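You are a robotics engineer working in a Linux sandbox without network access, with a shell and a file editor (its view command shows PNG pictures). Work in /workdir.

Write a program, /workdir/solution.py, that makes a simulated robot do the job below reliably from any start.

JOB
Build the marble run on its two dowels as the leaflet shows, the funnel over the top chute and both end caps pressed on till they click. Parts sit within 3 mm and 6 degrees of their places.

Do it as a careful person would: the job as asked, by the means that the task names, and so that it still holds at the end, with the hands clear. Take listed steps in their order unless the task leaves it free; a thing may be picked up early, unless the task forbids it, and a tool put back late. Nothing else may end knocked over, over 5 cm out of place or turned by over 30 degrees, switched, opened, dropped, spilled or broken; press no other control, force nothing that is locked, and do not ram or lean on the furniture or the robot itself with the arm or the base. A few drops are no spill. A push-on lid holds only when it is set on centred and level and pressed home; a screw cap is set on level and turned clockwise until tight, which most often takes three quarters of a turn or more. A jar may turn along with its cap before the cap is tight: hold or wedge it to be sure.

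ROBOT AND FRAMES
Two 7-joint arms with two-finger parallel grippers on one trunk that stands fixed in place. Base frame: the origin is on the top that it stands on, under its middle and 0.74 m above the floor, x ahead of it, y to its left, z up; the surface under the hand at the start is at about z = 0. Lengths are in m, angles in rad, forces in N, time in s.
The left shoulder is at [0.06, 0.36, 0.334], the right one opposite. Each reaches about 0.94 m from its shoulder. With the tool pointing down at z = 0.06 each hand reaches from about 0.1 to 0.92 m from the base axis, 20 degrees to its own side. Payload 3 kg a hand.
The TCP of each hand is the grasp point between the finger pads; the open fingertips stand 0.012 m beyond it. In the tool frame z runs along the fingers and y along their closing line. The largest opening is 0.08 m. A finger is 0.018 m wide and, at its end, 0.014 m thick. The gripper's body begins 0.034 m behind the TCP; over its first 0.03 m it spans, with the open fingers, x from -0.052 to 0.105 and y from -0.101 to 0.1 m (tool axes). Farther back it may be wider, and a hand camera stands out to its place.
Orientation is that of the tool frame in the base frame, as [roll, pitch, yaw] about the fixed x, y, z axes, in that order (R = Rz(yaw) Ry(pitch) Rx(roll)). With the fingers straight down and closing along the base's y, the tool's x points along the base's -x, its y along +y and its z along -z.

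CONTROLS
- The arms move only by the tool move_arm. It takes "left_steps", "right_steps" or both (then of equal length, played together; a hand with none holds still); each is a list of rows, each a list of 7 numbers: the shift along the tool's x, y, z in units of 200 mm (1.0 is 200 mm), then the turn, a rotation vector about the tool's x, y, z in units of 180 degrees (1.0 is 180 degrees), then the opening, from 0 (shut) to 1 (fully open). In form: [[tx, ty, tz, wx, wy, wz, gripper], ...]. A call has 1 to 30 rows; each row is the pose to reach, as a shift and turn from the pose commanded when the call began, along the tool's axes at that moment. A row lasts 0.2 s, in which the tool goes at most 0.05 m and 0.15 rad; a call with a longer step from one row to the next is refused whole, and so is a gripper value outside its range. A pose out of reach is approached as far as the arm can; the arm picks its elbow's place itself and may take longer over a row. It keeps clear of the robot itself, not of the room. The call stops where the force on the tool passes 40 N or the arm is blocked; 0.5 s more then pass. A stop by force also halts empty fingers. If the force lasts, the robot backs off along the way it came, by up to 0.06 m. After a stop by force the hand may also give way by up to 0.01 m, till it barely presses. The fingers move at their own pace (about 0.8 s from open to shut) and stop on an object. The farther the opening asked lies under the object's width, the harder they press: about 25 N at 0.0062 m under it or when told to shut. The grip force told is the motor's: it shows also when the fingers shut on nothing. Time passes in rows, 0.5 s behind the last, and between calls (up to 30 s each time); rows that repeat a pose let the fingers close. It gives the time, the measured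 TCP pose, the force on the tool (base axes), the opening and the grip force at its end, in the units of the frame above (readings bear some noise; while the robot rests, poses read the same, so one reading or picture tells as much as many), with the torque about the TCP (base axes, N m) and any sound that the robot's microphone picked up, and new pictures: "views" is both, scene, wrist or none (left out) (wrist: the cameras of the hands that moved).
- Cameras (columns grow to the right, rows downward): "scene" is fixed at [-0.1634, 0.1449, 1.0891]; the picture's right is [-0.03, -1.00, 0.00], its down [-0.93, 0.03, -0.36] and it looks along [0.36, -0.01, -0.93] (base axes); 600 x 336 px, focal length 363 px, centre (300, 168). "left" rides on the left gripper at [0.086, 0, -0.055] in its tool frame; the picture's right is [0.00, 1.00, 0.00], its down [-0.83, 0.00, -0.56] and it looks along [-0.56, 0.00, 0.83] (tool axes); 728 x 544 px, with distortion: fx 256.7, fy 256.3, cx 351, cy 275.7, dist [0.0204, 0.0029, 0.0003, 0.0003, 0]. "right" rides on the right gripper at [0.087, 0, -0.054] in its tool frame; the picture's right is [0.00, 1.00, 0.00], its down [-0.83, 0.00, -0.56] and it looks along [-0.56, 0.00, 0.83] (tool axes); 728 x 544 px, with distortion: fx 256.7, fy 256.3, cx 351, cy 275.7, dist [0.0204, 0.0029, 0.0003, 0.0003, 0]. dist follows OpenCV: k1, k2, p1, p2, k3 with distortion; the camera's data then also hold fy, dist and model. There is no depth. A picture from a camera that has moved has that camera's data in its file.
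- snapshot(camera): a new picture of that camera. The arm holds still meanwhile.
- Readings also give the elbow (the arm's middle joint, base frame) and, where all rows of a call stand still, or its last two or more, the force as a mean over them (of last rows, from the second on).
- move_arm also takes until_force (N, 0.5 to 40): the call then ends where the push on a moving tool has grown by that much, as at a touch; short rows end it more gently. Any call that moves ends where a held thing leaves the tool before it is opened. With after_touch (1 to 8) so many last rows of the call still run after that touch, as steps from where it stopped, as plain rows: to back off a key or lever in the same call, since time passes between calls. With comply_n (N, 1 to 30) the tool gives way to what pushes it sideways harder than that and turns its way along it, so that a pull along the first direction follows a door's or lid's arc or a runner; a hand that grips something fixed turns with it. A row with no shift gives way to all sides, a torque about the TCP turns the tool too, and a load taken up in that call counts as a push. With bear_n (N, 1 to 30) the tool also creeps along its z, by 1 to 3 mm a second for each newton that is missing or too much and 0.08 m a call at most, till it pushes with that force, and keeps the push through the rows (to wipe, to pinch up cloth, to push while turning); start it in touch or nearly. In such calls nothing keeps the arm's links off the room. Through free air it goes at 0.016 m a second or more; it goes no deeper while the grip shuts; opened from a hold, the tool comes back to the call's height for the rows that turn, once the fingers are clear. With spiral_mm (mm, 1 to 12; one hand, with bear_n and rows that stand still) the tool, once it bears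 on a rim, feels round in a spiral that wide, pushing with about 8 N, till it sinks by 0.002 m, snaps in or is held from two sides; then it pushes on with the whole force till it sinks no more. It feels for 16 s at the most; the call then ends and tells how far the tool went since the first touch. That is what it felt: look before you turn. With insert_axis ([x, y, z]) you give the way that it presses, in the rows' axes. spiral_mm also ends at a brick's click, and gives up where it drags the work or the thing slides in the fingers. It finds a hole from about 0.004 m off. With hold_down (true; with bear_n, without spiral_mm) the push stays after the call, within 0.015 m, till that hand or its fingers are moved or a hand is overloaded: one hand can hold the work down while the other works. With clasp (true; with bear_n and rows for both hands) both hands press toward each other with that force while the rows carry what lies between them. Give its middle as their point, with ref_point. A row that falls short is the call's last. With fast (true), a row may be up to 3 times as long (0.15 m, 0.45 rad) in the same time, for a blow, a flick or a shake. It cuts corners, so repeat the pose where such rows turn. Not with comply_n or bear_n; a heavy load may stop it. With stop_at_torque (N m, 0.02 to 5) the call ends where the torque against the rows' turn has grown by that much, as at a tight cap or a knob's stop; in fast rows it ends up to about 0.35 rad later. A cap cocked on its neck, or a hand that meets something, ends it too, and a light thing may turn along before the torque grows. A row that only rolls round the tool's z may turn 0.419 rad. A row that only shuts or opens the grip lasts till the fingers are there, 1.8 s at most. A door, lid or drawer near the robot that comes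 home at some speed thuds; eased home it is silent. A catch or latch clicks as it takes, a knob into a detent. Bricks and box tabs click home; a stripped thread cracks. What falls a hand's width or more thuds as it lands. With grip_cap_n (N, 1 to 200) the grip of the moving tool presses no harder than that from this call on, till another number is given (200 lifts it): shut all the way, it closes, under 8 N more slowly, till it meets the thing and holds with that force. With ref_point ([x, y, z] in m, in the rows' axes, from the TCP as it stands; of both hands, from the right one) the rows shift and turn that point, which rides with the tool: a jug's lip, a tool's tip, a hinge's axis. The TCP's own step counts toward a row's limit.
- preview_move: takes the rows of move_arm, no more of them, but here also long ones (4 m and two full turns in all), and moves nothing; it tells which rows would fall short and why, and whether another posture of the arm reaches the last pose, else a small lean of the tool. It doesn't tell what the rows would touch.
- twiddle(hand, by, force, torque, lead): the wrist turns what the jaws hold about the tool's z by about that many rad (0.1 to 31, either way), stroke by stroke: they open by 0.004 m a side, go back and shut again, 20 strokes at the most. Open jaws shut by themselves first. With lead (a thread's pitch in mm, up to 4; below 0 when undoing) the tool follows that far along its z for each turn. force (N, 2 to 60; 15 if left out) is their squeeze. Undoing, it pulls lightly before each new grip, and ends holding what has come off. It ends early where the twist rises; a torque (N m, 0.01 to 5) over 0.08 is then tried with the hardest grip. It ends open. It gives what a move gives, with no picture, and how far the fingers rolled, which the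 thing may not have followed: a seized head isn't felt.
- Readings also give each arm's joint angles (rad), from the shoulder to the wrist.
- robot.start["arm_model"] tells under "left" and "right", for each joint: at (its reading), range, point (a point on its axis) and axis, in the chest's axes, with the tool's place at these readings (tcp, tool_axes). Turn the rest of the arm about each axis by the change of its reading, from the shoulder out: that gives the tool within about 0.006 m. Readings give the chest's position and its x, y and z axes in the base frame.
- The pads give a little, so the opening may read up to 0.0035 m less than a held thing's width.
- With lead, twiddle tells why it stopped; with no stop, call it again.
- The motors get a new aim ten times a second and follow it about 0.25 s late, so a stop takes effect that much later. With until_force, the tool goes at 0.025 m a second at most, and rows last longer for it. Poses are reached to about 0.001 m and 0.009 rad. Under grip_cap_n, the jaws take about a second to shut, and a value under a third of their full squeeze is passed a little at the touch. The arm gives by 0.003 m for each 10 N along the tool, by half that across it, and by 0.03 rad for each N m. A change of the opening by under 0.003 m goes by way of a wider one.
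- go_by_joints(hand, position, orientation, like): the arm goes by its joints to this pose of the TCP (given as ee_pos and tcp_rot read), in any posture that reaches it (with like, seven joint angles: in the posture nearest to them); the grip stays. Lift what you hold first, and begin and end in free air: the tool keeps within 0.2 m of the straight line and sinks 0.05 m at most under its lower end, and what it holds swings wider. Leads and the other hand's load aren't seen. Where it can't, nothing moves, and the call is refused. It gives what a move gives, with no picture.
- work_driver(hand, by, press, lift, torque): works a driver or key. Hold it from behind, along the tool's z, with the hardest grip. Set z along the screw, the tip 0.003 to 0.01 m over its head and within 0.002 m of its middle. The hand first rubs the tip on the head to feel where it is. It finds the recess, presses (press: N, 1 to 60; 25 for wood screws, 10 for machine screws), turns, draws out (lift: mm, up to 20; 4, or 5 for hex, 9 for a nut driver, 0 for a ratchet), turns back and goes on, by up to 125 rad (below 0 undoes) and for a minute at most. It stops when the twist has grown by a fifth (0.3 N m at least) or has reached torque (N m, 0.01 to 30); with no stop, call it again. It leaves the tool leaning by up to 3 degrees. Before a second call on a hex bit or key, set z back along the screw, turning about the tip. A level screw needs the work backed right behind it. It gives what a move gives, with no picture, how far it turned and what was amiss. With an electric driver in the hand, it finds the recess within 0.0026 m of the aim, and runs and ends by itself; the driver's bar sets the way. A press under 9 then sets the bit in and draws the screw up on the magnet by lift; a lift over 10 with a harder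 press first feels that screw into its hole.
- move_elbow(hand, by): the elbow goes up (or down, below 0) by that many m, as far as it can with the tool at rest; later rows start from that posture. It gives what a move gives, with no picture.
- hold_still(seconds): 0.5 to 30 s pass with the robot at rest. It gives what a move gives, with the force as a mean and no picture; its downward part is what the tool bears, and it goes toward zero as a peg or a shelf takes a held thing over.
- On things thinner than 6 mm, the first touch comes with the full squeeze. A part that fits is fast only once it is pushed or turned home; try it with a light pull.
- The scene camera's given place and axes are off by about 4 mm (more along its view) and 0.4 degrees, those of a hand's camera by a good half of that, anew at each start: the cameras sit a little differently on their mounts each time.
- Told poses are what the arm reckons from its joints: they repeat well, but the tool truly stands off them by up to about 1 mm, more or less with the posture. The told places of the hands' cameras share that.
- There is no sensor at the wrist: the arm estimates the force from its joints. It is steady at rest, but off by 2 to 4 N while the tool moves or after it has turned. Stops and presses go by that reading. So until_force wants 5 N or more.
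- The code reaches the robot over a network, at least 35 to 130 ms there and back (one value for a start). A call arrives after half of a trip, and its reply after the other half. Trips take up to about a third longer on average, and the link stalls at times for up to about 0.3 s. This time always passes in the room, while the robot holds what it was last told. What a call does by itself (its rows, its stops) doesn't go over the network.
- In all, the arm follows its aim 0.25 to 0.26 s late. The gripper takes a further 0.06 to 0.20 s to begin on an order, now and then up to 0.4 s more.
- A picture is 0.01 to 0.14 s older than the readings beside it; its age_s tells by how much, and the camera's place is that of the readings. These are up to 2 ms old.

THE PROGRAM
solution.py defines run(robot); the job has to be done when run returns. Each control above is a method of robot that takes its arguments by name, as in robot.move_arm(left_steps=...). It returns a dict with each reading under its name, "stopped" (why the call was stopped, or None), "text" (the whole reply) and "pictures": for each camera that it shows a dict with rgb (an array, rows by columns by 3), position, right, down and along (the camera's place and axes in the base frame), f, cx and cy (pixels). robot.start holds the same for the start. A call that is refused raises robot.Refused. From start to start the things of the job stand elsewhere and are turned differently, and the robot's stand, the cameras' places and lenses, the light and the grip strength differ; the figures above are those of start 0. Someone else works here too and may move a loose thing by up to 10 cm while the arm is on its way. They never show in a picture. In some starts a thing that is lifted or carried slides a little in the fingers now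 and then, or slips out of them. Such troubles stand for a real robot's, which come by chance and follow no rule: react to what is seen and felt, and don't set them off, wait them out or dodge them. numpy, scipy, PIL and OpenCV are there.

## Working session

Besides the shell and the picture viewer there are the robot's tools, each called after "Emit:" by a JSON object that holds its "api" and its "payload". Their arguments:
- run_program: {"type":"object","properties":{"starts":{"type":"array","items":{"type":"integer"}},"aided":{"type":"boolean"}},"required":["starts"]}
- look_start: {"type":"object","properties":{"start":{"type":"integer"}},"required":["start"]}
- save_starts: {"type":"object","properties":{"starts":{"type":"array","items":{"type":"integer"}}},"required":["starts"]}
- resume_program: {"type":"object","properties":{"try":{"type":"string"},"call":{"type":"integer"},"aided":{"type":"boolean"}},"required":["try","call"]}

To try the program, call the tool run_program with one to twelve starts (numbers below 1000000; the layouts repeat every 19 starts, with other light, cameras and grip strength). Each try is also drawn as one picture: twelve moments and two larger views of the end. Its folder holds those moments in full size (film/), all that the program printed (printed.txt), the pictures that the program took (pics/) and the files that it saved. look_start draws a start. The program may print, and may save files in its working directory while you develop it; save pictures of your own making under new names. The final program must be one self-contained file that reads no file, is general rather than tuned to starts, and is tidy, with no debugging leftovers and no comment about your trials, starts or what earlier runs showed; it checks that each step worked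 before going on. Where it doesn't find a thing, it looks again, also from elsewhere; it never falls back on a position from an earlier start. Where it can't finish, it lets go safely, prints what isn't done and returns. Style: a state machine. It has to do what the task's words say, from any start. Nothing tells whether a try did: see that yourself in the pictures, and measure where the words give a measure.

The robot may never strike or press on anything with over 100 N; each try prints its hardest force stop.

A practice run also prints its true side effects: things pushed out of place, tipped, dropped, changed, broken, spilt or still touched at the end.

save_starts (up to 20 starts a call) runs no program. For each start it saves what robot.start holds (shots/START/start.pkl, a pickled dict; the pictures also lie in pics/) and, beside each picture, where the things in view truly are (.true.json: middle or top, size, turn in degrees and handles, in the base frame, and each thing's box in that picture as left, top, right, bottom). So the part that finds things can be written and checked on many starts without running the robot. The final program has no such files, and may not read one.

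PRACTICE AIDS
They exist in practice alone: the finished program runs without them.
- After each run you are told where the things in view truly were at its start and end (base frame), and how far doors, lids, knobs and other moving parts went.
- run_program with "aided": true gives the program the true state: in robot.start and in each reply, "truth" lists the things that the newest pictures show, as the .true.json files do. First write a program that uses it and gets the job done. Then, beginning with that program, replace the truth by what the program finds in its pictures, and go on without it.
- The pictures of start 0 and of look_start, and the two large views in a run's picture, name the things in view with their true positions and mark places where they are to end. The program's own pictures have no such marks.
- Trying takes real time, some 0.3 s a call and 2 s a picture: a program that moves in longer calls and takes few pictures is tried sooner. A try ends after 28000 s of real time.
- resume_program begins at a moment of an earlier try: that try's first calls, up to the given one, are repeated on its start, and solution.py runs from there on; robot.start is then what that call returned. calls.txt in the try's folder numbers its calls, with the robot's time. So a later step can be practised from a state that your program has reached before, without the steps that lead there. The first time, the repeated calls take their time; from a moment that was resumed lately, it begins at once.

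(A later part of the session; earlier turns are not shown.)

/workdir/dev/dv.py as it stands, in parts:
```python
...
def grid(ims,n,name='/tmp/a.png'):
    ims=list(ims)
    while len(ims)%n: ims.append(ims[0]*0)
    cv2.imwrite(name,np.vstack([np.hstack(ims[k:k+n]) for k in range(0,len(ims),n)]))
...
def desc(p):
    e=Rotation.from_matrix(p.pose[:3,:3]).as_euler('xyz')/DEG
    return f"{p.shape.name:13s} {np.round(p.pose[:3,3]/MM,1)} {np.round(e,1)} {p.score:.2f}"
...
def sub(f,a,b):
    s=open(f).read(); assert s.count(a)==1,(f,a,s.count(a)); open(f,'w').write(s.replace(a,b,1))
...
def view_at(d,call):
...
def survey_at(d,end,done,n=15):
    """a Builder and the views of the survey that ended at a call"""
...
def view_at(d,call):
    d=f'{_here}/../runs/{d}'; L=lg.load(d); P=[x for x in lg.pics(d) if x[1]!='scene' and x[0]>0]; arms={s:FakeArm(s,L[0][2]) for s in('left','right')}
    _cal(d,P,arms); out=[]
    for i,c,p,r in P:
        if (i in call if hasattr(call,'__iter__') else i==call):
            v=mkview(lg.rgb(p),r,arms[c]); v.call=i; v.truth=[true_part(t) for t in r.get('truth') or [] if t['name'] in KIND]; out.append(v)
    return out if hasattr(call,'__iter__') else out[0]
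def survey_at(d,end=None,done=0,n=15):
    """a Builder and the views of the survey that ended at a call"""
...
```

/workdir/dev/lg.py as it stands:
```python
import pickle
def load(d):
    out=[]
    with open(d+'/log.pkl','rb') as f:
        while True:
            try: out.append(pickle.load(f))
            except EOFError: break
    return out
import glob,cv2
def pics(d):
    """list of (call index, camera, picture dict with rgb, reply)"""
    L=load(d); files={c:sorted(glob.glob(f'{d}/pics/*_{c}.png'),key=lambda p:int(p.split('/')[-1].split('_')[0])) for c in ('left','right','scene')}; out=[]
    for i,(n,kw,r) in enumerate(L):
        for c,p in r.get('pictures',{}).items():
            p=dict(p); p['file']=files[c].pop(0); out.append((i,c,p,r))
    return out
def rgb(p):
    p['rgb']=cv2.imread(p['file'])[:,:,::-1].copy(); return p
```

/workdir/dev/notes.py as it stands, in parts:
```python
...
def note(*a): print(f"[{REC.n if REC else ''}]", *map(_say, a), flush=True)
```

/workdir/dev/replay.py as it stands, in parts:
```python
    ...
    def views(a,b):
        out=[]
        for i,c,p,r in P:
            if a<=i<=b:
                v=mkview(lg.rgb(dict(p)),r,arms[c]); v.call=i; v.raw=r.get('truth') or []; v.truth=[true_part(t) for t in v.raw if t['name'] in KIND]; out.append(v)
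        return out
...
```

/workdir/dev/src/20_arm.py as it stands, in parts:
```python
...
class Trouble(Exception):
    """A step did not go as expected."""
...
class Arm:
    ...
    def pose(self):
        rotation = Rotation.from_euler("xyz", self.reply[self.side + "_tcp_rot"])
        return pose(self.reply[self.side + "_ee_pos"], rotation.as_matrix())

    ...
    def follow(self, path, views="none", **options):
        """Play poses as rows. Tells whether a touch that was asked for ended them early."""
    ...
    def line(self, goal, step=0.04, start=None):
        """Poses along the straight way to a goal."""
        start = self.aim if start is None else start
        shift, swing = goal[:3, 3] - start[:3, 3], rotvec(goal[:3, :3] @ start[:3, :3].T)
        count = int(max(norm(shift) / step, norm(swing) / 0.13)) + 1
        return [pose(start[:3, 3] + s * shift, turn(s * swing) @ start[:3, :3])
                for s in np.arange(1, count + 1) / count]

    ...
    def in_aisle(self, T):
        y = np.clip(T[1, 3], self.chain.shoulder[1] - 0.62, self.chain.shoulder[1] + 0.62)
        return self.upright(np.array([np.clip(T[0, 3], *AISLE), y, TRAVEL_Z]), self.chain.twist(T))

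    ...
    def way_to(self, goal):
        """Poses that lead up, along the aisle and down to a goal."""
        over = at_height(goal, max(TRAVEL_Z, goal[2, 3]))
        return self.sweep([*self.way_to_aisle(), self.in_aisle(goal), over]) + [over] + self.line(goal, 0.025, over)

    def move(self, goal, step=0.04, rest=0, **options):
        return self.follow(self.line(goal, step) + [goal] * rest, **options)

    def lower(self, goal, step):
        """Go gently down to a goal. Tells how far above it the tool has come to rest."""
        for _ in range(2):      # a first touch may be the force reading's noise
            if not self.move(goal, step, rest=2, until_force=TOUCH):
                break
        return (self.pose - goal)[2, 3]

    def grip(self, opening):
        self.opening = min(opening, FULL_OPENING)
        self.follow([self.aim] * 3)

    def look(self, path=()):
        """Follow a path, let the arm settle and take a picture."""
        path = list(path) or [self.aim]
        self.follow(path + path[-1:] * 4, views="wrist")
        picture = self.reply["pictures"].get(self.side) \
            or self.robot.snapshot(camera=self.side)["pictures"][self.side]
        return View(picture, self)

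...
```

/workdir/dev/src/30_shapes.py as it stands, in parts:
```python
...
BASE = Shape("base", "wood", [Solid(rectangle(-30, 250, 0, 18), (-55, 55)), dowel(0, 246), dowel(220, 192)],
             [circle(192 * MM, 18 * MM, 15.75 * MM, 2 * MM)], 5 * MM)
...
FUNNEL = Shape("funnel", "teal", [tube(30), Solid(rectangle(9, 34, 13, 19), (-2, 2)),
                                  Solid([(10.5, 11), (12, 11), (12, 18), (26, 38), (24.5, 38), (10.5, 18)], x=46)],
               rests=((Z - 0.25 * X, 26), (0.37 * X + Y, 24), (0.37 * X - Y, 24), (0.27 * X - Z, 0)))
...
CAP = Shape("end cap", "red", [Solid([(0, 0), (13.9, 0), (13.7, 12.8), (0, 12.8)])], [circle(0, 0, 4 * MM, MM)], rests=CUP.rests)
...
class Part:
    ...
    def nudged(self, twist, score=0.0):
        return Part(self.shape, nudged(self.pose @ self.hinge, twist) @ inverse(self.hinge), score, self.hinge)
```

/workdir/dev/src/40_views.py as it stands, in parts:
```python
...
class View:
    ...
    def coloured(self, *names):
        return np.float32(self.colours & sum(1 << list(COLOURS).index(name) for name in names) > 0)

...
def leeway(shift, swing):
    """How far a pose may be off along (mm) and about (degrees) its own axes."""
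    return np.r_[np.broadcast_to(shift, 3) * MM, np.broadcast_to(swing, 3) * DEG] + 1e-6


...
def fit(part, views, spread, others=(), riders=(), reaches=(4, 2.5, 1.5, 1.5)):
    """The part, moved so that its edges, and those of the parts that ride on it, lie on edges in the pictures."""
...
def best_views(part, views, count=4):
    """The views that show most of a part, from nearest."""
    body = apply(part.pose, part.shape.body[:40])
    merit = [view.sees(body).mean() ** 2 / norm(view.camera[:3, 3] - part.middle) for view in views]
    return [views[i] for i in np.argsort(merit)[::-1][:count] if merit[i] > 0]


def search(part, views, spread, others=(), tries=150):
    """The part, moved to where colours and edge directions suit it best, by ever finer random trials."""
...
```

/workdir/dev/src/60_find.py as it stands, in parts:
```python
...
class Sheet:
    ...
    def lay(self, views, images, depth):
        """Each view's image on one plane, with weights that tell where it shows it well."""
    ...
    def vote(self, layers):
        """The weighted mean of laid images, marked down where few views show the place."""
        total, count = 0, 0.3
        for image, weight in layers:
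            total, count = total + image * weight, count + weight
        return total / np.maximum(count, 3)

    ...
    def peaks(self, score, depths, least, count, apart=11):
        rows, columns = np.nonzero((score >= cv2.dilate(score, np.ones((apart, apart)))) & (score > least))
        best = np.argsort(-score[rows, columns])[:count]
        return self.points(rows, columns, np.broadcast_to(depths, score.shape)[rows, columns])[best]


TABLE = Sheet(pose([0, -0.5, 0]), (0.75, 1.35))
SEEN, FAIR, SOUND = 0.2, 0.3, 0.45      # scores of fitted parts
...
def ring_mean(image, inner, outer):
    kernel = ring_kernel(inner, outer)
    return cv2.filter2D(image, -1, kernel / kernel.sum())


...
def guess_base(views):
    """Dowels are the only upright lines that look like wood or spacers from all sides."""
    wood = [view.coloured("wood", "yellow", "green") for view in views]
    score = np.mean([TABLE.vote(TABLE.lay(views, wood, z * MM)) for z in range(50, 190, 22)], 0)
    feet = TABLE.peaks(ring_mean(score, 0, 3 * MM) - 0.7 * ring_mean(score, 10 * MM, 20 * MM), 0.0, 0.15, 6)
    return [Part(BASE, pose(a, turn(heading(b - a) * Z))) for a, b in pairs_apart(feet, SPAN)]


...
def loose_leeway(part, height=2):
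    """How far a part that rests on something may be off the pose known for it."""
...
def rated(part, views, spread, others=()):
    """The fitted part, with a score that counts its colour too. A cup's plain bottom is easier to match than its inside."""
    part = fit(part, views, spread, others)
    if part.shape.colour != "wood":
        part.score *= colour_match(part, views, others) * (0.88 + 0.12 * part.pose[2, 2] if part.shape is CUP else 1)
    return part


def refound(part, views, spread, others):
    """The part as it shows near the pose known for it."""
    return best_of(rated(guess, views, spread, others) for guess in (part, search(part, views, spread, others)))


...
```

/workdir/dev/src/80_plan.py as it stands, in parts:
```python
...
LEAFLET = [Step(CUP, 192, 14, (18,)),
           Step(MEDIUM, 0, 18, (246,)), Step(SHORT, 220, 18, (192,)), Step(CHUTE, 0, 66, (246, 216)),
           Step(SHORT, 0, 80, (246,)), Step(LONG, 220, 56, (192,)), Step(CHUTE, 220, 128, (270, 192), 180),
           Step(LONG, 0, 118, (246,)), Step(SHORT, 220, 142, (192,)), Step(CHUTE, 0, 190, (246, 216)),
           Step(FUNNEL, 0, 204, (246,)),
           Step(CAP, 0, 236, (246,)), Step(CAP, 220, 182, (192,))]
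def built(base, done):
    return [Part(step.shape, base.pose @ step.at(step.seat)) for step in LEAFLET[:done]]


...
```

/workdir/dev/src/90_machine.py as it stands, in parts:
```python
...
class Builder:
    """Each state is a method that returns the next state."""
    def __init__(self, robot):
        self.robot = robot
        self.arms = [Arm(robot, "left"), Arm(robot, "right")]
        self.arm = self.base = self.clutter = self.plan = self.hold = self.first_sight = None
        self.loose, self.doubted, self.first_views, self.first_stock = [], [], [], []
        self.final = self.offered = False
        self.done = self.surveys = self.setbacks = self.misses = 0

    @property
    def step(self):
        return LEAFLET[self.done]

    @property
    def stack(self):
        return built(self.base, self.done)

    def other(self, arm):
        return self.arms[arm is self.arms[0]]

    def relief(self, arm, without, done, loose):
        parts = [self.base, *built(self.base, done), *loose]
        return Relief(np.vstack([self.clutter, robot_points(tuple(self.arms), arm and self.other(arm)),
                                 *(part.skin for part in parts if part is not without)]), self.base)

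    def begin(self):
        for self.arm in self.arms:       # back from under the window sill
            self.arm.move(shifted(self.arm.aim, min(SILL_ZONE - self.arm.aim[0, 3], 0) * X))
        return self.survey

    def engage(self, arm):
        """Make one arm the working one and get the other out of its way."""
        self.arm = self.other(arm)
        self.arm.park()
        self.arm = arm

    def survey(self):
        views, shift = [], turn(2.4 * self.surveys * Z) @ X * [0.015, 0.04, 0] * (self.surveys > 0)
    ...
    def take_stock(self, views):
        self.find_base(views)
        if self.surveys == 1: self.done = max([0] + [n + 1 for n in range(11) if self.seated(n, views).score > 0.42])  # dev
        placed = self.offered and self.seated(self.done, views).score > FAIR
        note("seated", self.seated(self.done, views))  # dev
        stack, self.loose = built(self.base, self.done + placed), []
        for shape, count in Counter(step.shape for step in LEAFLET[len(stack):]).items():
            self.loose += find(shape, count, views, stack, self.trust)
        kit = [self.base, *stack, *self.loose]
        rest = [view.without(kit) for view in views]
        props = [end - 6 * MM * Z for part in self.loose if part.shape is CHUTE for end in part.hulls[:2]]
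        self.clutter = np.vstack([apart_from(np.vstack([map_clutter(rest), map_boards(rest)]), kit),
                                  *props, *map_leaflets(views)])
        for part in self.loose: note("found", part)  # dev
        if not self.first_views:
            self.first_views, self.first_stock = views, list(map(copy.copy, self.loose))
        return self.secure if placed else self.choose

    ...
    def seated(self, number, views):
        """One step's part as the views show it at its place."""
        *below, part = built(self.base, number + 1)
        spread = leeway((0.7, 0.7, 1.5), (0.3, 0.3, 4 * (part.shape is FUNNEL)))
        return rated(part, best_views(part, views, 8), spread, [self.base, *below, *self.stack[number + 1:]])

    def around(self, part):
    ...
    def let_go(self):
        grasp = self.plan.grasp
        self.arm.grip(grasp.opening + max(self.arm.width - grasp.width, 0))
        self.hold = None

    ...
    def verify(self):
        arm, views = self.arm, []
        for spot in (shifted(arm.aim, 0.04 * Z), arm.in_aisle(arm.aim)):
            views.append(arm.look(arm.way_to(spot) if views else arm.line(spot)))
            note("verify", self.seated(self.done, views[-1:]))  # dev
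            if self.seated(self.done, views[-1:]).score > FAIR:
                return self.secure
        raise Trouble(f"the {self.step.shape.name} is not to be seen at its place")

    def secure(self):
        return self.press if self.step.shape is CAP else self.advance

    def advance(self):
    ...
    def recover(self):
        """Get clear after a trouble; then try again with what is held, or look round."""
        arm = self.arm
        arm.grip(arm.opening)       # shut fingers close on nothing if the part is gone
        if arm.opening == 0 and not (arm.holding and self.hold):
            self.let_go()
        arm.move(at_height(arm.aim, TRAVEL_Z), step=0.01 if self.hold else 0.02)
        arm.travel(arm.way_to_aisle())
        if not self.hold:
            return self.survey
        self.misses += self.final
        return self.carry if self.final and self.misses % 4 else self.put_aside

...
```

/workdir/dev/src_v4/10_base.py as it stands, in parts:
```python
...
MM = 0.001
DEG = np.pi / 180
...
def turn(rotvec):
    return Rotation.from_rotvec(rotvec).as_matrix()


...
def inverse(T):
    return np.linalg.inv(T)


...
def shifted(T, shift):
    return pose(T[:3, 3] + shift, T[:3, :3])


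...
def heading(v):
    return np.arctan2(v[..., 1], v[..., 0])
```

```bash
cd /workdir/dev; for d in ../runs/019*; do echo "== $d"; grep -v -E '^ *$|slid\?|\] found|every row|\] seated|\] level' $d/printed.txt | awk '/STEP 10/{p=1} /STEP 11/{p=0} p' | grep -E "STEP|in hand|entry|down|verify|Trouble" | cut -c1-220; done
```

```text
== ../runs/019_start57
[257] STEP 10  left funnel cost 4.7 w20 pick [ 229 -133   26] yaw 142 pitch -24 grasp [ 0  0 21] yaw 195 pitch -10 to [365 205 224] yaw 105 pitch -10
[267] in hand funnel [363.3 174.4 287.4] [  0.1   0.1 -91.4] sc 0.58 <err [0.3 0.4 1.4] y-92 t0> [-0.6 -0.4  1.3] [-0.1  0.  -1.4] 18.80
[271] entry 0.18 [-0.2  0.1  0.2] [ 0.   0.1 -0.7]
[272] down 0.18 [-0.1  0.1  0.2] [0.5 0.4 0.5]
[274] verify funnel [364.  173.5 222.9] [ -0.    0.4 -92. ] sc 0.49 <err [ 0.  -0.5  0.9] y-91 t2>
== ../runs/019_start58
[338] STEP 10  right funnel cost 4.6 w20 pick [ 245 -200   27] yaw 221 pitch -27 grasp [ 0  0 21] yaw 0 pitch -45 to [365 155 225] yaw 270 pitch -45
[353] in hand funnel [364.9 123.7 288.1] [  0.1   0.1 -89.8] sc 0.69 <err [-0.1 -0.3  0.1] y-90 t0> [0.4 0.  0.5] [0.1 0.1 0.3] 19.50
[357] entry -0.12 [-0.5 -0.  -0.1] [-0.3  1.4  0.3]
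[358] down 0.08 [-0.3  0.5  0.1] [-0.5 -0.6  0.7]
[360] verify funnel [365.5 123.8 221. ] [  0.1   0.2 -89.8] sc 0.66 <err [ 0.5 -0.2 -1. ] y-90 t2>
== ../runs/019_start59
[307] STEP 10  right funnel cost 3.6 w20 pick [152 -47  23] yaw 203 pitch -20 grasp [ 0  0 21] yaw 345 pitch -35 to [365 155 225] yaw 254 pitch -35
[322] in hand funnel [365.7 124.  287.1] [  0.5  -1.2 -89.1] sc 0.65 <err [ 0.7 -0.   0.1] y-89 t2> [-0.2  0.7 -0.1] [ 0.4 -1.2  1.4] 18.60
[326] entry 0.39 [0.  0.3 0.4] [-0.5 -0.3 -0.1]
[327] down -0.31 [ 0.2  0.2 -0.3] [ 0.5 -0.1  1.3]
[329] verify funnel [365.8 124.6 222.3] [  0.    0.2 -90.8] sc 0.56 <err [ 0.8 -0.4  0.3] y-91 t2>
== ../runs/019_start60
[259] STEP 10  left funnel cost 5.1 w20 pick [272  67  24] yaw 83 pitch -1 grasp [ 0  0 21] yaw 15 pitch 0 to [365 456 225] yaw 284 pitch 0
[271] in hand funnel [361.6 425.  287.7] [ -0.3   0.  -95.6] sc 0.63 <err [-0.4 -0.   0.7] y-95 t0> [ 0.3 -0.3  0.6] [-0.4  0.1 -5. ] 18.60
[275] entry -0.17 [ 0.5  0.2 -0.2] [-0.7 -1.  -0.1]
[276] down 0.63 [-0.5 -0.   0.6] [1.2 0.8 0.9]
[278] verify funnel [363.9 424.7 221.9] [  0.1   0.4 -90.3] sc 0.51 <err [-0.1 -0.3 -0.1] y-91 t2>
== ../runs/019_start64
== ../runs/019_start65
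[281] STEP 10  right funnel cost 11.1 w20 pick [127 -44  23] yaw 299 pitch 12 grasp [ 0  0 21] yaw 15 pitch -0 to [365 156 228] yaw 285 pitch -0
[290] in hand funnel [363.8 124.7 290. ] [  0.2  -0.2 -91.5] sc 0.71 <err [-0.2 -0.3 -0. ] y-91 t0> [-0.2 -0.6  0. ] [ 0.1 -0.1 -1.6] 18.60
[294] entry 0.32 [-0.3  0.2  0.3] [-0.7  0.6 -0.2]
[296] down 1.82 [-0.4  0.1  1.8] [-0.5 -1.3  4.5]
[298] verify funnel [364.8 125.3 221.8] [  0.1   0.1 -89.5] sc 0.40 <err [-0.2  0.3 -0.2] y-91 t2>
== ../runs/019_start66
[369] STEP 10  right funnel cost 4.1 w20 pick [ 257 -125   25] yaw 223 pitch -10 grasp [ 0  0 21] yaw 30 pitch -10 to [315 205 225] yaw 300 pitch -10
[380] in hand funnel [315.  174.7 287.5] [ -0.2   0.5 -87.5] sc 0.72 <err [-1.  -0.3  0.5] y-87 t1> [-0.3 -0.4  0.4] [-0.1  0.4  2. ] 18.60
[384] entry 0.28 [-0.5  0.5  0.3] [-0.3 -1.   0.2]
[385] down 0.38 [-0.5  0.4  0.4] [ 0.  -0.9 -1.4]
[387] verify funnel [315.5 174.3 221.8] [  0.    0.1 -86.7] sc 0.41 <err [-2.5  0.3 -0.2] y-85 t2>
== ../runs/019_start67
[266] STEP 10  left funnel cost 5.0 w20 pick [ 171 -232   21] yaw 94 pitch 14 grasp [ 0  0 21] yaw 330 pitch -0 to [365 155 224] yaw 240 pitch -0
[281] in hand funnel [361.9 124.8 286.2] [  0.2   0.8 -96.2] sc 0.65 <err [ 0.9 -0.2  0.2] y-96 t1> [0.  0.3 0.9] [ 0.3  0.6 -6. ] 18.20
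[285] entry 0.26 [-0.3  0.5  0.3] [ 1.4 -2.7  0.2]
[286] down 0.16 [-0.4 -0.1  0.2] [-1.3  1.3  0.7]
[288] verify funnel [365.8 124.7 222.1] [  0.2  -0.  -90. ] sc 0.41 <err [ 1.8 -0.3  0.1] y-91 t2>
== ../runs/019_start68
[268] STEP 10  left funnel cost 5.3 w20 pick [156  49  23] yaw 12 pitch -12 grasp [ 0  0 21] yaw 345 pitch -10 to [366 453 225] yaw 255 pitch -10
[280] in hand funnel [366.2 422.7 287. ] [  0.1   1.  -88.7] sc 0.61 <err [ 0.2 -0.3 -0. ] y-89 t1> [-0.9  0.1  0.4] [0.2 1.1 1.6] 18.90
[284] entry 0.04 [0.  0.6 0. ] [-1.1  1.1  0.9]
[285] down 0.14 [0.1 0.8 0.1] [-1.2  0.   0.1]
[287] verify funnel [364.4 422.4 221.2] [  0.1   0.2 -91.3] sc 0.60 <err [-0.6 -0.6 -0.8] y-90 t2>
== ../runs/019_start72
== ../runs/019_start73
[321] STEP 10  right funnel cost 6.6 w20 pick [219 120  22] yaw 154 pitch -22 grasp [ 0  0 21] yaw 165 pitch -10 to [366 355 225] yaw 76 pitch -10
[337] in hand funnel [365.4 324.7 287.4] [  0.1   0.  -89.1] sc 0.55 <err [-0.6 -0.3  0.4] y-88 t0> [ 0.1 -0.6  1.2] [0.1 0.1 0.2] 18.80
[341] entry 0.11 [-0.5  0.1  0.1] [-1.  -1.1  1.7]
[342] down 0.01 [-0.4  0.1  0. ] [ 0.1  1.  -2.5]
[344] verify funnel [366.9 324.7 222.5] [ -0.    0.5 -86.8] sc 0.49 <err [-0.1 -0.3  0.5] y-87 t2>
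== ../runs/019_start74
[527] STEP 10  right funnel cost 2.8 w20 pick [214  -2  23] yaw 265 pitch 5 grasp [ 0  0 21] yaw 345 pitch -10 to [364 156 224] yaw 255 pitch -10
[536] in hand funnel [365.1 124.9 285.8] [ -0.2  -0.3 -87.8] sc 0.67 <err [ 0.1 -0.1 -0.2] y-88 t0> [ 0.3 -0.4 -0.3] [-0.2 -0.2  2. ] 18.80
[540] entry -0.08 [-0.1  0.3 -0.1] [-0.5 -1.  -0.2]
[541] down -0.28 [ 0.   0.4 -0.3] [ 2. -1. -1.]
[543] verify funnel [364.4 124.5 221.5] [ -0.    0.4 -89.9] sc 0.63 <err [-0.6  0.5 -0.5] y-89 t2>
```

```bash
cd /workdir/dev; cat dv.py; cat errs.py | head -40
```

```text
# dev helpers on top of the real code
import glob,pickle,time,os
_here=os.path.dirname(os.path.abspath(__file__))
for _f in sorted(glob.glob(_here+'/src/*.py')): exec(compile(open(_f).read(),_f,'exec'))
exec(open(_here+'/notes.py').read())
import lg
np.set_printoptions(precision=2,suppress=True,linewidth=200)
class FakeArm(Arm):
    def __init__(s,side,start=None):
        s.side=side; s.mount=np.eye(4); s.reply=start
        if start: s.chain=Chain(start,side); s.aim=s.pose
def mkview(p,r,arm):
    arm.reply=r; return View(p,arm)
def load_views(d,first=1):
    P=lg.pics(d); st=P[0][3]; arms={s:FakeArm(s,st) for s in ('left','right')}; vs=[]; L=lg.load(d)
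    for i,c,p,r in P:
        if i>=first and c!='scene':
            j=i
            while c+'_ee_pos' not in L[j][2]: j-=1
            v=mkview(lg.rgb(p),L[j][2],arms[c]); v.call=i; vs.append(v)
    return vs,arms,st
def show(v,parts,P=None,half=None,out=400,others=(),gain=1.3,draw=True):
    if P is None: P=parts[0].middle
    if half is None: half=norm(parts[0].shape.high-parts[0].shape.low)*0.6
    e=v.camera[:3,3]; z=P-e; dist=norm(z); z=z/dist; x=unit(np.cross(z,Z)); y=np.cross(z,x)
    g=(np.arange(out)+0.5)/out*2-1
    uv=v.project(P+half*(g[None,:,None]*x+g[:,None,None]*y)).astype(np.float32)
    im=np.clip(cv2.remap(v.rgb[:,:,::-1].copy(),uv,None,cv2.INTER_CUBIC)*gain,0,255).astype(np.uint8)
    for p in parts if draw else ():
        q=v.edges(p,others,np.eye(4))[:,:3]-e; s=dist/(q@z)
        for u,w in np.c_[(q@x*s/half+1)/2*out-.5,(q@y*s/half+1)/2*out-.5]:
            if abs(u)<1e4 and abs(w)<1e4: cv2.circle(im,(int(round(u*16)),int(round(w*16))),16,(255,0,255) if p.shape.colour in('green','teal') else (0,255,0),-1,cv2.LINE_AA,4)
    return im
def grid(ims,n,name='/tmp/a.png'):
    ims=list(ims)
    while len(ims)%n: ims.append(ims[0]*0)
    cv2.imwrite(name,np.vstack([np.hstack(ims[k:k+n]) for k in range(0,len(ims),n)]))
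def label(im,t):
    cv2.putText(im,t,(3,14),0,0.45,(0,0,0),3); cv2.putText(im,t,(3,14),0,0.45,(0,255,255),1); return im
def desc(p):
    e=Rotation.from_matrix(p.pose[:3,:3]).as_euler('xyz')/DEG
    return f"{p.shape.name:13s} {np.round(p.pose[:3,3]/MM,1)} {np.round(e,1)} {p.score:.2f}"
def views005():
    out=pickle.load(open(_here+'/../runs/005_start0/views.pkl','rb')); x=np.load(_here+'/fix005.npy'); a=FakeArm('right'); a.mount=nudged(np.eye(4),x[:6])
    vs=[mkview(r['pictures']['right'],r,a) for n,r in out]
    for v,e in zip(vs,x[6:].reshape(-1,6)): v.told=pose(v.told[:3,3]+e[:3],turn(e[3:])@v.told[:3,:3])
    return vs
def rundir(k): return glob.glob(f'{_here}/../runs/0[01][089]_start{k+19}')[0]
def truth_of(d):
    out={}
    for n,kw,r in lg.load(d):
        for t in r.get('truth') or []:
            if 'centre' in t: out.setdefault((t['name'],tuple(t['centre'])),t)
    return list(out.values())
def layout(k):
    f=f'{_here}/layouts.pkl'
    if not os.path.exists(f):
        import json
        L=[]
        for j in range(19):
            T={(t['name'],tuple(t['centre'])):t for t in truth_of(rundir(j))}
            L.append(list(T.values()))
        pickle.dump(L,open(f,'wb'))
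    return pickle.load(open(f,'rb'))[k%19]
KIND={'catch cup':CUP,'short spacer':SHORT,'medium spacer':MEDIUM,'long spacer':LONG,'marble chute':CHUTE,'marble funnel':FUNNEL,'red end cap':CAP,'marble run base':BASE}
def true_part(t):
    s=KIND[t['name']]; R=turn(t['yaw']*DEG*Z)@turn(t['tilt']*DEG*Y*(-1 if s is CHUTE else 1))
    return Part(s,pose(np.array(t['centre'])-R@s.middle,R))
def true_parts(k): return [true_part(t) for t in layout(k) if t['name'] in KIND]
def survey_views(k):
    vs,arms,st=load_views(rundir(k)); M=pickle.load(open(_here+'/mounts.pkl','rb'))
    for s,a in arms.items(): a.mount=M.get((k,s),np.eye(4))
    return vs,arms,st
def why(b,part=None):
    step=b.step; shape=step.shape
    for part in [part] if part else [p for p in b.loose if p.shape is shape]:
      for arm in b.arms:
        rel=b.relief(arm,part); turns=spins(15) if shape.round else [np.eye(4)]; o=''
        for G,c in grasps(shape):
            P=[lifted_off(T,part) for s in turns for T in [part.pose@s@G] if T[2,2]<-.45 and abs(T[2,1])<.4]
            if not P: continue
            Q=b.base.pose@step.at(step.release)@np.array(turns)@G; op=grip_opening(shape)
            o+=f"\n  {tool_text(G)}: pick {pose_costs(arm,np.array(P),op,rel,0).min():.1f} ({max(rel.clearance(apply(T,HAND)) for T in P)*1000:.0f},{max(rel.clearance(apply(T,fingers(op)),0) for T in P)*1000:.0f}) place {pose_costs(arm,Q,op,rel,-.002).min():.1f} ({max(rel.clearance(apply(T,HAND)) for T in Q)*1000:.0f})"
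        print(arm.side,desc(part),o)
def relief_pic(rel):
    H=rel.grown[::-1,::-1,0]; im=cv2.applyColorMap(np.clip(H*2000+10,0,255).astype(np.uint8),cv2.COLORMAP_TURBO); im[H==0]=0; return im
def sub(f,a,b):
    s=open(f).read(); assert s.count(a)==1,(f,a,s.count(a)); open(f,'w').write(s.replace(a,b,1))
SHAPES=[BASE,CHUTE,FUNNEL,CUP,CAP,SHORT,MEDIUM,LONG]
class R_: pass
def new_survey_dir(k):
    for d in sorted(glob.glob(f'{_here}/../runs/*_start*')):
        n,s=os.path.basename(d).split('_start')
        if int(n)>=12 and s.isdigit() and int(s)%19==k and len(glob.glob(d+'/pics/*.png'))>=18: return d
def offline(k,fresh=False):
    """a Builder with the true parts of a layout and the mapped clutter"""
    f=f'{_here}/cache/clutter{k}.pkl'; os.makedirs(_here+'/cache',exist_ok=True); tp=true_parts(k)
    if fresh or not os.path.exists(f):
        vs,arms,st=any_survey(k)
        low=map_clutter(vs); leaf=np.vstack(map_leaflets(vs)); fun=find(FUNNEL,1,vs); st=dict(st); st['pictures']={}
        pickle.dump((low,leaf,st,[p.pose for p in fun]),open(f,'wb'))
    low,leaf,st,fun=pickle.load(open(f,'rb'))
    r=R_(); r.start=st; b=Builder(r); b.base=[p for p in tp if p.shape is BASE][0]; b.loose=[]
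    for p in tp:
        if p.shape is FUNNEL and fun: p.pose=fun[0]
        if p.shape is not BASE and not any(norm(p.middle-o.middle)<.005 for o in b.loose): b.loose.append(p)
    b.clutter=np.vstack([apart_from(low,tp),leaf]); return b
def dir_survey(d):
    vs,arms,st=load_views(d); f=d+'/mounts.pkl'
    if not os.path.exists(f):
        for a in arms.values(): calibrate(a,[v for v in vs[:15] if v.arm is a])
        pickle.dump({s:a.mount for s,a in arms.items()},open(f,'wb'))
    for s,m in pickle.load(open(f,'rb')).items(): arms[s].mount=m; arms[s].grey=table_grey([v for v in vs[:15] if v.arm is arms[s]])
    return vs,arms,st
def any_survey(k):
    d=new_survey_dir(k)
    if not d: return survey_views(k)
    vs,arms,st=dir_survey(d); return vs[:15],arms,st
def pic_at(d,call):
    for i,c,p,r in lg.pics(f'{_here}/../runs/{d}'):
        if i==call and c!='scene': return label(cv2.imread(p['file']),f'{d} {call}')
def view_at(d,call):
    d=f'{_here}/../runs/{d}'; L=lg.load(d); f=d+'/mounts2.pkl'; P=[x for x in lg.pics(d) if x[1]!='scene' and x[0]>0]; arms={s:FakeArm(s,L[0][2]) for s in('left','right')}
    if not os.path.exists(f):
        vs=[mkview(lg.rgb(p),r,arms[c]) for i,c,p,r in P[:15]]
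        for a in arms.values(): calibrate(a,[v for v in vs if v.arm is a])
        pickle.dump({s:a.mount for s,a in arms.items()},open(f,'wb'))
    for s,m in pickle.load(open(f,'rb')).items(): arms[s].mount=m
    out=[]
    for i,c,p,r in P:
        if (i in call if hasattr(call,'__iter__') else i==call):
            v=mkview(lg.rgb(p),r,arms[c]); v.call=i; v.truth=[true_part(t) for t in r.get('truth') or [] if t['name'] in KIND]; out.append(v)
    return out if hasattr(call,'__iter__') else out[0]
def track(d,name,a,b):
    L=lg.load(f'{_here}/../runs/{d}')
    for i in range(a,b+1):
        n,kw,r=L[i]
        s='left' if 'left_steps' in kw else 'right'
        if n!='move_arm': continue
        T=pose(r[s+'_ee_pos'],Rotation.from_euler('xyz',r[s+'_tcp_rot']).as_matrix()); c=[t for t in r.get('truth') or [] if name in t['name']]
        t=min(c,key=lambda t:norm(t['centre']-T[:3,3])) if c else None
        print(i,r['time_s'],np.round(T[:3,3]*1000,1),r[s+'_force'],'w',r[s+'_gripper_width'],r[s+'_gripper_force'],t and (np.round(np.array(t['centre'])*1000).tolist(),t['yaw'],t['tilt'],np.round(apply(inverse(T),t['centre'])*1000,1).tolist()),r.get('heard',''))
def explain(arm,T,op,rel):
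    o=f'fing {rel.clearance(apply(T,fingers(op)),True)/MM:3.0f} hand {rel.clearance(apply(T,HAND))/MM:3.0f}'; q=None
    for share in (1,.6,.3,0):
        t=shifted(T,share*max(TRAVEL_Z-T[2,3],0)*Z); q,ok=arm.chain.solve(t[None],q); L=arm.chain.links(q)[0]
        fi=min(cdist(L[-6:],L[:8]).min()-0.05,cdist(apply(t,HAND[::30]),L[:8]).min())
        if share in (0,1): o+=f' | {"ok" if ok[0] else "NO"} {np.round(q[0],2)} self {fi/MM:.0f} link {rel.clearance((L[-8:,None]+LINK_SKIN).reshape(-1,3))/MM:.0f}'
    return o
def offline(k,fresh=False):
    """a Builder as it is after the first survey of a layout"""
    f=f'{_here}/cache/stock{k}.pkl'; r=R_()
    if fresh or not os.path.exists(f):
        d=glob.glob(f'{_here}/../runs/01[78]_start{k+38}')[0]; vs,arms,st=dir_survey(d); st=dict(st); st['pictures']={}
        r.start=st; b=Builder(r); b.take_stock(vs[:15])
        pickle.dump((st,b.clutter,[(SHAPES.index(p.shape),p.pose,p.score) for p in [b.base,*b.loose]]),open(f,'wb'))
    r.start,clutter,parts=pickle.load(open(f,'rb')); b=Builder(r); b.clutter=clutter
    b.base,*b.loose=[Part(SHAPES[i],T,s) for i,T,s in parts]; return b
def inhand_set(run):
    for d,call,i,T,t,vd,mount in pickle.load(open(f'{_here}/cache/inhand{run}.pkl','rb')):
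        v=View.__new__(View); v.__dict__.update(vd); v.arm=FakeArm('left'); v.arm.mount=mount; v.name=f'{d[9:]}:{call}'; v.clear[:]=0; v.mask_hand()
        yield v,Part(SHAPES[i],T),t
def cal_set():
    for f in sorted(glob.glob(_here+'/cache/cal_*.pkl')):
        for s,(m,mean,ds) in pickle.load(open(f,'rb')).items():
            a=FakeArm(s); vs=[]
            for d in ds:
                v=View.__new__(View); v.__dict__.update(d); v.arm=a; v.rgb=mean; vs.append(v)
            yield f.split('cal_')[1][:-4],a,vs,m
def survey_at(d,end,done,n=15):
    """a Builder and the views of the survey that ended at a call"""
    d=f'{_here}/../runs/{d}'; L=lg.load(d); P=[x for x in lg.pics(d) if x[1]!='scene' and x[0]>0]; r=R_(); r.start=L[0][2]; b=Builder(r); arms={a.side:a for a in b.arms}
    f=d+'/mounts2.pkl'
    if not os.path.exists(f):
        vs=[mkview(lg.rgb(dict(p)),r,arms[c]) for i,c,p,r in P[:15]]
        for a in arms.values(): calibrate(a,[v for v in vs if v.arm is a])
        pickle.dump({s:a.mount for s,a in arms.items()},open(f,'wb'))
    for s,m in pickle.load(open(f,'rb')).items(): arms[s].mount=m
    vs=[]; T={}
    for i,c,p,r in [x for x in P if x[0]<=end][-n:]:
        v=mkview(lg.rgb(p),r,arms[c]); v.call=i; vs.append(v)
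        for t in r.get('truth') or []:
            if t['name'] in KIND: T[t['name'],tuple(t['centre'])]=t
    b.truth=[dict(t,centre=np.array(t['centre'])) for t in T.values()]; b.n=end; b.done=done; b.surveys=2; globals()['REC']=b
    return b,vs

def _cal(d,P,arms):
    f=d+'/mounts3.pkl'
    if not os.path.exists(f):
        vs=[mkview(lg.rgb(dict(p)),r,arms[c]) for i,c,p,r in P[:15]]
        for a in arms.values(): calibrate(a,[v for v in vs if v.arm is a])
        pickle.dump({s:(a.mount,a.grey) for s,a in arms.items()},open(f,'wb'))
    for s,(m,g) in pickle.load(open(f,'rb')).items(): arms[s].mount=m; arms[s].grey=g
def view_at(d,call):
    d=f'{_here}/../runs/{d}'; L=lg.load(d); P=[x for x in lg.pics(d) if x[1]!='scene' and x[0]>0]; arms={s:FakeArm(s,L[0][2]) for s in('left','right')}
    _cal(d,P,arms); out=[]
    for i,c,p,r in P:
        if (i in call if hasattr(call,'__iter__') else i==call):
            v=mkview(lg.rgb(p),r,arms[c]); v.call=i; v.truth=[true_part(t) for t in r.get('truth') or [] if t['name'] in KIND]; out.append(v)
    return out if hasattr(call,'__iter__') else out[0]
def survey_at(d,end=None,done=0,n=15):
    """a Builder and the views of the survey that ended at a call"""
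    d=f'{_here}/../runs/{os.path.basename(d)}'; L=lg.load(d); P=[x for x in lg.pics(d) if x[1]!='scene' and x[0]>0]; r=R_(); r.start=L[0][2]; b=Builder(r); arms={a.side:a for a in b.arms}
    _cal(d,P,arms); end=end or P[14][0]
    vs=[]; T={}
    for i,c,p,r in [x for x in P if x[0]<=end][-n:]:
        v=mkview(lg.rgb(p),r,arms[c]); v.call=i; vs.append(v)
        for t in r.get('truth') or []:
            if 'centre' in t: T[t['name'],tuple(t['centre'])]=t
    b.things=[dict(t,centre=np.array(t['centre'])) for t in T.values()]; b.truth=[t for t in b.things if t['name'] in KIND]; b.n=end; b.done=done; b.surveys=2; globals()['REC']=b
    return b,vs

def offline(k,fresh=False):
    """a Builder as it is after the first survey of a layout"""
    f=f'{_here}/cache/stockB{k}.pkl'; r=R_()
    if fresh or not os.path.exists(f):
        b,vs=survey_at(glob.glob(f'{_here}/../runs/01[78]_start{k+38}')[0]); st=dict(b.robot.start); st['pictures']={}
        b.take_stock(vs)
        pickle.dump((st,b.clutter,[(SHAPES.index(p.shape),p.pose,p.score) for p in [b.base,*b.loose]]),open(f,'wb'))
    r.start,clutter,parts=pickle.load(open(f,'rb')); b=Builder(r); b.clutter=clutter
    b.base,*b.loose=[Part(SHAPES[i],T,s) for i,T,s in parts]; return b
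import re,sys,glob,numpy as np
np.set_printoptions(precision=1,suppress=True,linewidth=200,sign=' ',floatmode='fixed')
for d in sorted(glob.glob('../runs/'+sys.argv[1]+'*')):
    print(d); cur=None
    for l in open(d+'/printed.txt'):
        m=re.search(r'STEP (\d+) (\w*) (left|right) (.*?) cost.*pick \[(.*?)\] yaw (\S+) pitch (\S+) .* to \[(.*?)\] yaw (\S+) pitch (\S+)',l)
        if m:
            if cur: print(cur)
            cur=f'{m[1]:>2}{m[2][:1]:1} {m[3][0]} {m[4][:6]:6} y{m[6]:>3}>{m[9]:>3} p{m[10]:>3}'; yaw={'close':float(m[6]),'in hand':float(m[9]),'level':float(m[9])}; seen=set()
        m=re.match(r'\[\d+\] (close|in hand|level) .* sc (\S+) <err \[(.*?)\]',l)
        if m and m[1] not in seen:
            seen.add(m[1]); e=np.array(list(map(float,m[3].split()))); a=np.radians(yaw[m[1]]); e=np.array([e[0]*np.cos(a)+e[1]*np.sin(a),-e[0]*np.sin(a)+e[1]*np.cos(a),e[2]])
            cur+=f' {m[1][:2]} {e}'
        m=re.match(r'\[\d+\] entry (\S+)',l)
        if m: cur+=' e'+m[1][:3]
    print(cur)
```

```bash
cd /workdir/dev; cat > t31.py <<'E'
from dv import *
import re,sys
for d in sorted(glob.glob('../runs/019*')):
    txt=open(d+'/printed.txt').read()
    m=re.search(r'\[(\d+)\] verify funnel',txt)
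    if not m: continue
    c=int(m[1]); lv=re.findall(r'level base \[(.*?)\] \[(.*?)\]',txt[:m.start()])[-1]
    mid=np.array(lv[0].split(),float)*MM; R=turn(float(lv[1].split()[2])*DEG*Z); base=Part(BASE,pose(mid-R@BASE.middle,R))
    vs=view_at(os.path.basename(d),range(c,c+22))
    *below,part=built(base,11); o=''
    for v in vs:
        T=[t for t in v.truth if t.shape is FUNNEL]
        if not T or not best_views(part,[v]): continue
        r=[]
        for tilt,spread in ((0,leeway((0.7,0.7,1.5),(0.3,0.3,4))),(1.5,leeway((0.5,0.5,1.5),(0.5,1,6)))):
            p=Part(FUNNEL,part.pose,hinge=pose(0.015*Z) if tilt else None).nudged(np.r_[0,0,0,0,tilt*DEG,0])
            p=(refound if tilt else rated)(p,[v],spread,[base,*below]); e=Rotation.from_matrix(p.pose[:3,:3]).as_euler('xyz')/DEG
            r.append(f'{e[2]:.1f} t{e[1]:.1f} s{p.score:.2f}')
        o+=f'\n   {v.call} truth {heading(T[0].pose[:3,0])/DEG:.1f} {np.round(T[0].middle/MM)} | '+' | '.join(r)
    print(d[8:],'base',heading(R[:,0])/DEG,o)
E
python t31.py
```

```text
019_start57 base -90.1 
   274 truth -91.0 [364. 174. 222.] | -91.9 t0.4 s0.51 | -91.5 t2.2 s0.63
   288 truth -91.0 [364. 174. 222.] | -91.5 t0.2 s0.69 | -91.3 t2.1 s0.72
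   289 truth -91.0 [364. 174. 222.] | -91.3 t0.2 s0.65 | -91.2 t2.1 s0.68
019_start58 base -90.2 
   360 truth -90.0 [365. 124. 222.] | -89.8 t0.2 s0.67 | -89.8 t2.0 s0.70
   369 truth -90.0 [365. 124. 222.] | -89.9 t0.2 s0.61 | -89.8 t2.2 s0.70
   370 truth -90.0 [365. 124. 222.] | -89.8 t0.4 s0.66 | -89.7 t1.9 s0.71
   377 truth -89.0 [365. 124. 222.] | -89.8 t0.4 s0.55 | -89.8 t1.7 s0.55
019_start59 base -90.5 
   329 truth -91.0 [365. 125. 222.] | -90.8 t0.3 s0.63 | -90.7 t2.3 s0.68
   338 truth -91.0 [365. 125. 222.] | -90.8 t0.3 s0.68 | -90.8 t2.7 s0.72
   339 truth -91.0 [365. 125. 222.] | -90.7 t0.5 s0.62 | -90.7 t2.0 s0.67
   346 truth -91.0 [365. 124. 222.] | -90.7 t-0.1 s0.33 | -91.1 t2.0 s0.48
019_start60 base -90.7 
   278 truth -91.0 [364. 425. 222.] | -90.5 t0.5 s0.53 | -90.6 t2.0 s0.60
   291 truth -91.0 [364. 425. 222.] | -90.0 t0.1 s0.54 | -90.0 t2.3 s0.57
   293 truth -91.0 [364. 425. 222.] | -90.3 t0.1 s0.52 | -90.3 t2.2 s0.56
   294 truth -91.0 [364. 425. 222.] | -91.2 t0.0 s0.50 | -90.7 t2.2 s0.54
   295 truth -91.0 [364. 425. 222.] | -90.0 t0.3 s0.66 | -90.5 t2.2 s0.66
   298 truth -91.0 [364. 425. 222.] | -91.4 t0.2 s0.69 | -90.9 t2.1 s0.75
   299 truth -91.0 [364. 425. 222.] | -91.4 t0.3 s0.52 | -90.8 t2.1 s0.63
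019_start65 base -89.8 
   298 truth -91.0 [365. 125. 222.] | -89.4 t0.1 s0.39 | -91.1 t2.1 s0.69
   308 truth -91.0 [365. 125. 222.] | -91.3 t0.3 s0.68 | -91.2 t2.8 s0.76
   309 truth -91.0 [365. 125. 222.] | -91.3 t0.2 s0.66 | -91.2 t1.8 s0.70
   316 truth -90.0 [364. 124. 222.] | -91.5 t0.2 s0.34 | -91.7 t1.8 s0.36
019_start66 base -89.8 
   387 truth -85.0 [318. 174. 222.] | -87.1 t0.1 s0.39 | -85.6 t2.1 s0.69
   398 truth -85.0 [318. 174. 222.] | -87.5 t0.0 s0.42 | -85.6 t2.3 s0.76
   399 truth -85.0 [318. 174. 222.] | -87.4 t0.0 s0.43 | -85.3 t2.1 s0.71
   406 truth -85.0 [319. 174. 222.] | -86.7 t0.0 s0.23 | -85.9 t2.2 s0.39
019_start67 base -89.8 
   288 truth -91.0 [364. 125. 222.] | -90.1 t-0.0 s0.38 | -91.0 t1.9 s0.70
   301 truth -91.0 [364. 125. 222.] | -90.8 t0.3 s0.61 | -90.9 t2.0 s0.74
   302 truth -91.0 [364. 125. 222.] | -89.5 t-0.1 s0.39 | -90.9 t2.0 s0.64
019_start68 base -89.99999999999999 
   287 truth -90.0 [365. 423. 222.] | -91.1 t0.3 s0.65 | -90.7 t1.7 s0.66
   297 truth -90.0 [365. 423. 222.] | -90.7 t0.3 s0.69 | -90.7 t2.3 s0.73
   298 truth -90.0 [365. 423. 222.] | -90.5 t0.2 s0.65 | -90.5 t1.8 s0.66
   306 truth -90.0 [365. 423. 222.] | -90.0 t0.1 s0.32 | -89.9 t2.1 s0.31
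019_start73 base -89.2 
   344 truth -87.0 [367. 325. 222.] | -86.8 t0.6 s0.51 | -86.9 t2.0 s0.59
   354 truth -87.0 [367. 325. 222.] | -87.2 t0.5 s0.63 | -87.1 t2.2 s0.68
   355 truth -87.0 [367. 325. 222.] | -88.3 t0.0 s0.42 | -86.9 t2.2 s0.73
   363 truth -86.0 [367. 325. 222.] | -86.5 t-0.1 s0.42 | -86.7 t2.1 s0.55
019_start74 base -89.8 
   543 truth -89.0 [365. 124. 222.] | -89.9 t0.4 s0.64 | -89.5 t1.9 s0.67
   556 truth -89.0 [365. 124. 222.] | -89.3 t0.4 s0.62 | -89.2 t2.2 s0.67
   557 truth -89.0 [365. 124. 222.] | -89.5 t0.0 s0.24 | -89.1 t2.4 s0.28
   564 truth -90.0 [364. 125. 222.] | -90.4 t0.1 s0.29 | -90.0 t1.7 s0.33
```

```bash
cd /workdir/dev; cp -r src src_v5; python - <<'E'
from dv import sub
f='src/90_machine.py'
sub(f,"""        self.arm = self.base = self.clutter = self.plan = self.hold = self.first_sight = None
""","""        self.arm = self.base = self.clutter = self.plan = self.hold = self.first_sight = self.placed = None
""")
sub(f,"""        placed = self.offered and self.seated(self.done, views).score > FAIR
        note("seated", self.seated(self.done, views))  # dev
""","""        self.placed = self.seated(self.done, views)
        placed = self.offered and self.placed.score > FAIR
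        note("seated", self.placed)  # dev
""")
sub(f,"""        spread = leeway((0.7, 0.7, 1.5), (0.3, 0.3, 4 * (part.shape is FUNNEL)))
        return rated(part, best_views(part, views, 8), spread, [self.base, *below, *self.stack[number + 1:]])
""","""        views, others = best_views(part, views, 8), [self.base, *below, *self.stack[number + 1:]]
        if part.shape is FUNNEL:        # it sags and may turn on its dowel
            part = replace(part, hinge=pose(15 * MM * Z)).nudged(np.r_[0, 0, 0, 2 * DEG * Y])
            return refound(part, views, leeway((0.5, 0.5, 1.5), (0.5, 1, 8)), others)
        return rated(part, views, leeway((0.7, 0.7, 1.5), (0.3, 0.3, 0)), others)
""")
sub(f,"""        arm, views = self.arm, []
        for spot in (shifted(arm.aim, 0.04 * Z), arm.in_aisle(arm.aim)):
            views.append(arm.look(arm.way_to(spot) if views else arm.line(spot)))
            note("verify", self.seated(self.done, views[-1:]))  # dev
            if self.seated(self.done, views[-1:]).score > FAIR:
                return self.secure
""","""        arm = self.arm
        for way, spot in ((arm.line, shifted(arm.aim, 0.04 * Z)), (arm.way_to, arm.in_aisle(arm.aim))):
            self.placed = self.seated(self.done, [arm.look(way(spot))])
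            note("verify", self.placed)  # dev
            if self.placed.score > FAIR:
                return self.secure
""")
sub(f,"""    def secure(self):
        return self.press if self.step.shape is CAP else self.advance
""","""    @property
    def skew(self):
        return heading(self.placed.pose[:3, 0] @ self.base.pose[:3, :3])

    def secure(self):
        if self.step.shape is FUNNEL and abs(self.skew) > (2 + self.setbacks / 3) * DEG:
            raise Trouble("the funnel is turned aside", self.align)
        return self.press if self.step.shape is CAP else self.advance

    def align(self):
        \"\"\"Turn the funnel on its dowel till it stands over the chute.\"\"\"
        arm, grasp, axis = self.plan.arm, self.plan.grasp, pose(self.placed.pose[:3, 3])
        self.engage(arm)
        arm.opening = grasp.opening
        arm.follow(arm.way_to(shifted(self.placed.pose @ grasp.pose, 0.03 * Z)))
        arm.lower(self.placed.pose @ grasp.pose, 0.004)
        arm.grip(0)
        arm.move(axis @ pose(rotation=turn(-self.skew * Z)) @ inverse(axis) @ arm.aim, rest=2)
        self.let_go()
        return self.verify
""")
E
cat > exp_align.py <<'E'


_old_insert = Builder.insert
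def _insert(self):
    if self.step.shape is FUNNEL:
        LEAFLET[10].yaw = 9
        try: return _old_insert(self)
        finally: LEAFLET[10].yaw = 0
    return _old_insert(self)
Builder.insert = _insert
E
./exp.sh exp_align.py; grep -n "STEP 10" ../runs/019_start66/printed.txt ../runs/019_start73/printed.txt | cut -c1-120
```

```text
built
../runs/019_start66/printed.txt:224:[369] STEP 10  right funnel cost 4.1 w20 pick [ 257 -125   25] yaw 223 pitch -10 gra
../runs/019_start73/printed.txt:192:[321] STEP 10  right funnel cost 6.6 w20 pick [219 120  22] yaw 154 pitch -22 grasp 
```

Emit:
{"api": "resume_program", "payload": {"try": "019_start66", "call": 369, "aided": true}}

```text
start 66: the program ran to its end; ended at 1917 s after 272 calls; force stops 0; side effects: none; picture: runs/021_start66/film.png
truly, at the start (base frame, m): catch cup middle [0.174, 0.211, 0.009], turned 110.0 degrees; short spacer middle [0.227, -0.012, 0.012], turned 146.0 degrees; medium spacer middle [0.236, -0.215, 0.024], turned 132.0 degrees; marble chute middle [0.307, 0.433, 0.013], turned 173.0 degrees; short spacer middle [0.44, 0.01, 0.012], turned 119.0 degrees; long spacer middle [0.431, 0.072, 0.036], turned 166.0 degrees; marble chute middle [0.3, 0.324, 0.034], turned 176.0 degrees; short spacer middle [0.108, -0.084, 0.012], turned 168.0 degrees; long spacer middle [0.334, -0.213, 0.036], turned 28.0 degrees; marble chute middle [0.297, 0.276, 0.034], turned 176.0 degrees; marble funnel middle [0.228, -0.131, 0.023], turned -168.0 degrees; red end cap middle [0.171, 0.058, 0.007], turned 137.0 degrees; red end cap middle [0.158, 0.131, 0.007], turned -22.0 degrees; marble run leaflet middle [0.579, 0.095, 0.133], turned -90.0 degrees; chute rest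 middle [0.3, 0.324, 0.022], turned -94.0 degrees; marble run base middle [0.315, 0.095, 0.123], turned -90.0 degrees
truly, at the end (base frame, m): catch cup middle [0.316, 0.013, 0.023], turned -128.0 degrees; medium spacer middle [0.315, 0.204, 0.042], turned -173.0 degrees; marble chute middle [0.316, 0.095, 0.188], turned -90.0 degrees; long spacer middle [0.316, -0.015, 0.092], turned 173.0 degrees; marble chute middle [0.316, 0.095, 0.064], turned -90.0 degrees; short spacer middle [0.316, -0.015, 0.154], turned -163.0 degrees; long spacer middle [0.315, 0.205, 0.154], turned 67.0 degrees; marble chute middle [0.316, 0.096, 0.126], turned 90.0 degrees; marble funnel middle [0.228, -0.131, 0.023], turned -168.0 degrees; red end cap middle [0.163, 0.061, 0.007], turned 129.0 degrees; red end cap middle [0.157, 0.131, 0.007], turned -22.0 degrees
```

```bash
cd /workdir/dev; grep -v -E '^ *$|slid\?|every row' ../runs/021_start66/printed.txt | cut -c1-200 | head -50
```

```text
Trouble: the base is not to be seen
Trouble: the base is not to be seen
Trouble: the base is not to be seen
Trouble: the base is not to be seen
Trouble: the base is not to be seen
Trouble: the base is not to be seen
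Trouble: the base is not to be seen
Trouble: the base is not to be seen
Trouble: the base is not to be seen
Trouble: the base is not to be seen
Not done: cup, medium spacer, short spacer, chute, short spacer, long spacer, chute, long spacer, short spacer, chute, funnel, end cap, end cap
real 679 cpu 36
```

```bash
cd /workdir/dev; cat > t32.py <<'E'
from dv import *
b,vs=survey_at('021_start66')
wood = [view.coloured("wood", "yellow", "green") for view in vs]
L=[TABLE.vote(TABLE.lay(vs, wood, z * MM)) for z in range(50, 190, 22)]
score = np.mean(L, 0); s=ring_mean(score, 0, 3 * MM) - 0.7 * ring_mean(score, 10 * MM, 20 * MM)
print(TABLE.peaks(s,0.,0.1,8)/MM, s.max())
grid([cv2.resize(vs[k].rgb[:,:,::-1],(485,362)) for k in (0,1,2,4,12,14)],3)
for p in ([315,205],[315,-15]):
    r,c=int((p[1]+500)/2),int(p[0]/2); print(s[r,c],[round(float(l[r,c]),2) for l in L])
for g in guess_base(vs):
    for done in (0,10): print(desc(fit(g, best_views(g, vs, 8), loose_leeway(g), riders=built(g, done))))
E
python t32.py
```

```text
[[ 362. -404.    0.]
 [ 366. -460.    0.]
 [ 376. -488.    0.]
 [ 346.  238.    0.]
 [ 364. -368.    0.]
 [ 288. -312.    0.]
 [ 280. -408.    0.]
 [ 260. -402.    0.]] 0.42596102
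0.21432728 [0.43, 0.72, 0.65, 0.9, 0.77, 0.71, 0.72]
0.28676742 [0.93, 0.68, 0.76, 0.7, 0.72, 0.95, 0.97]
```

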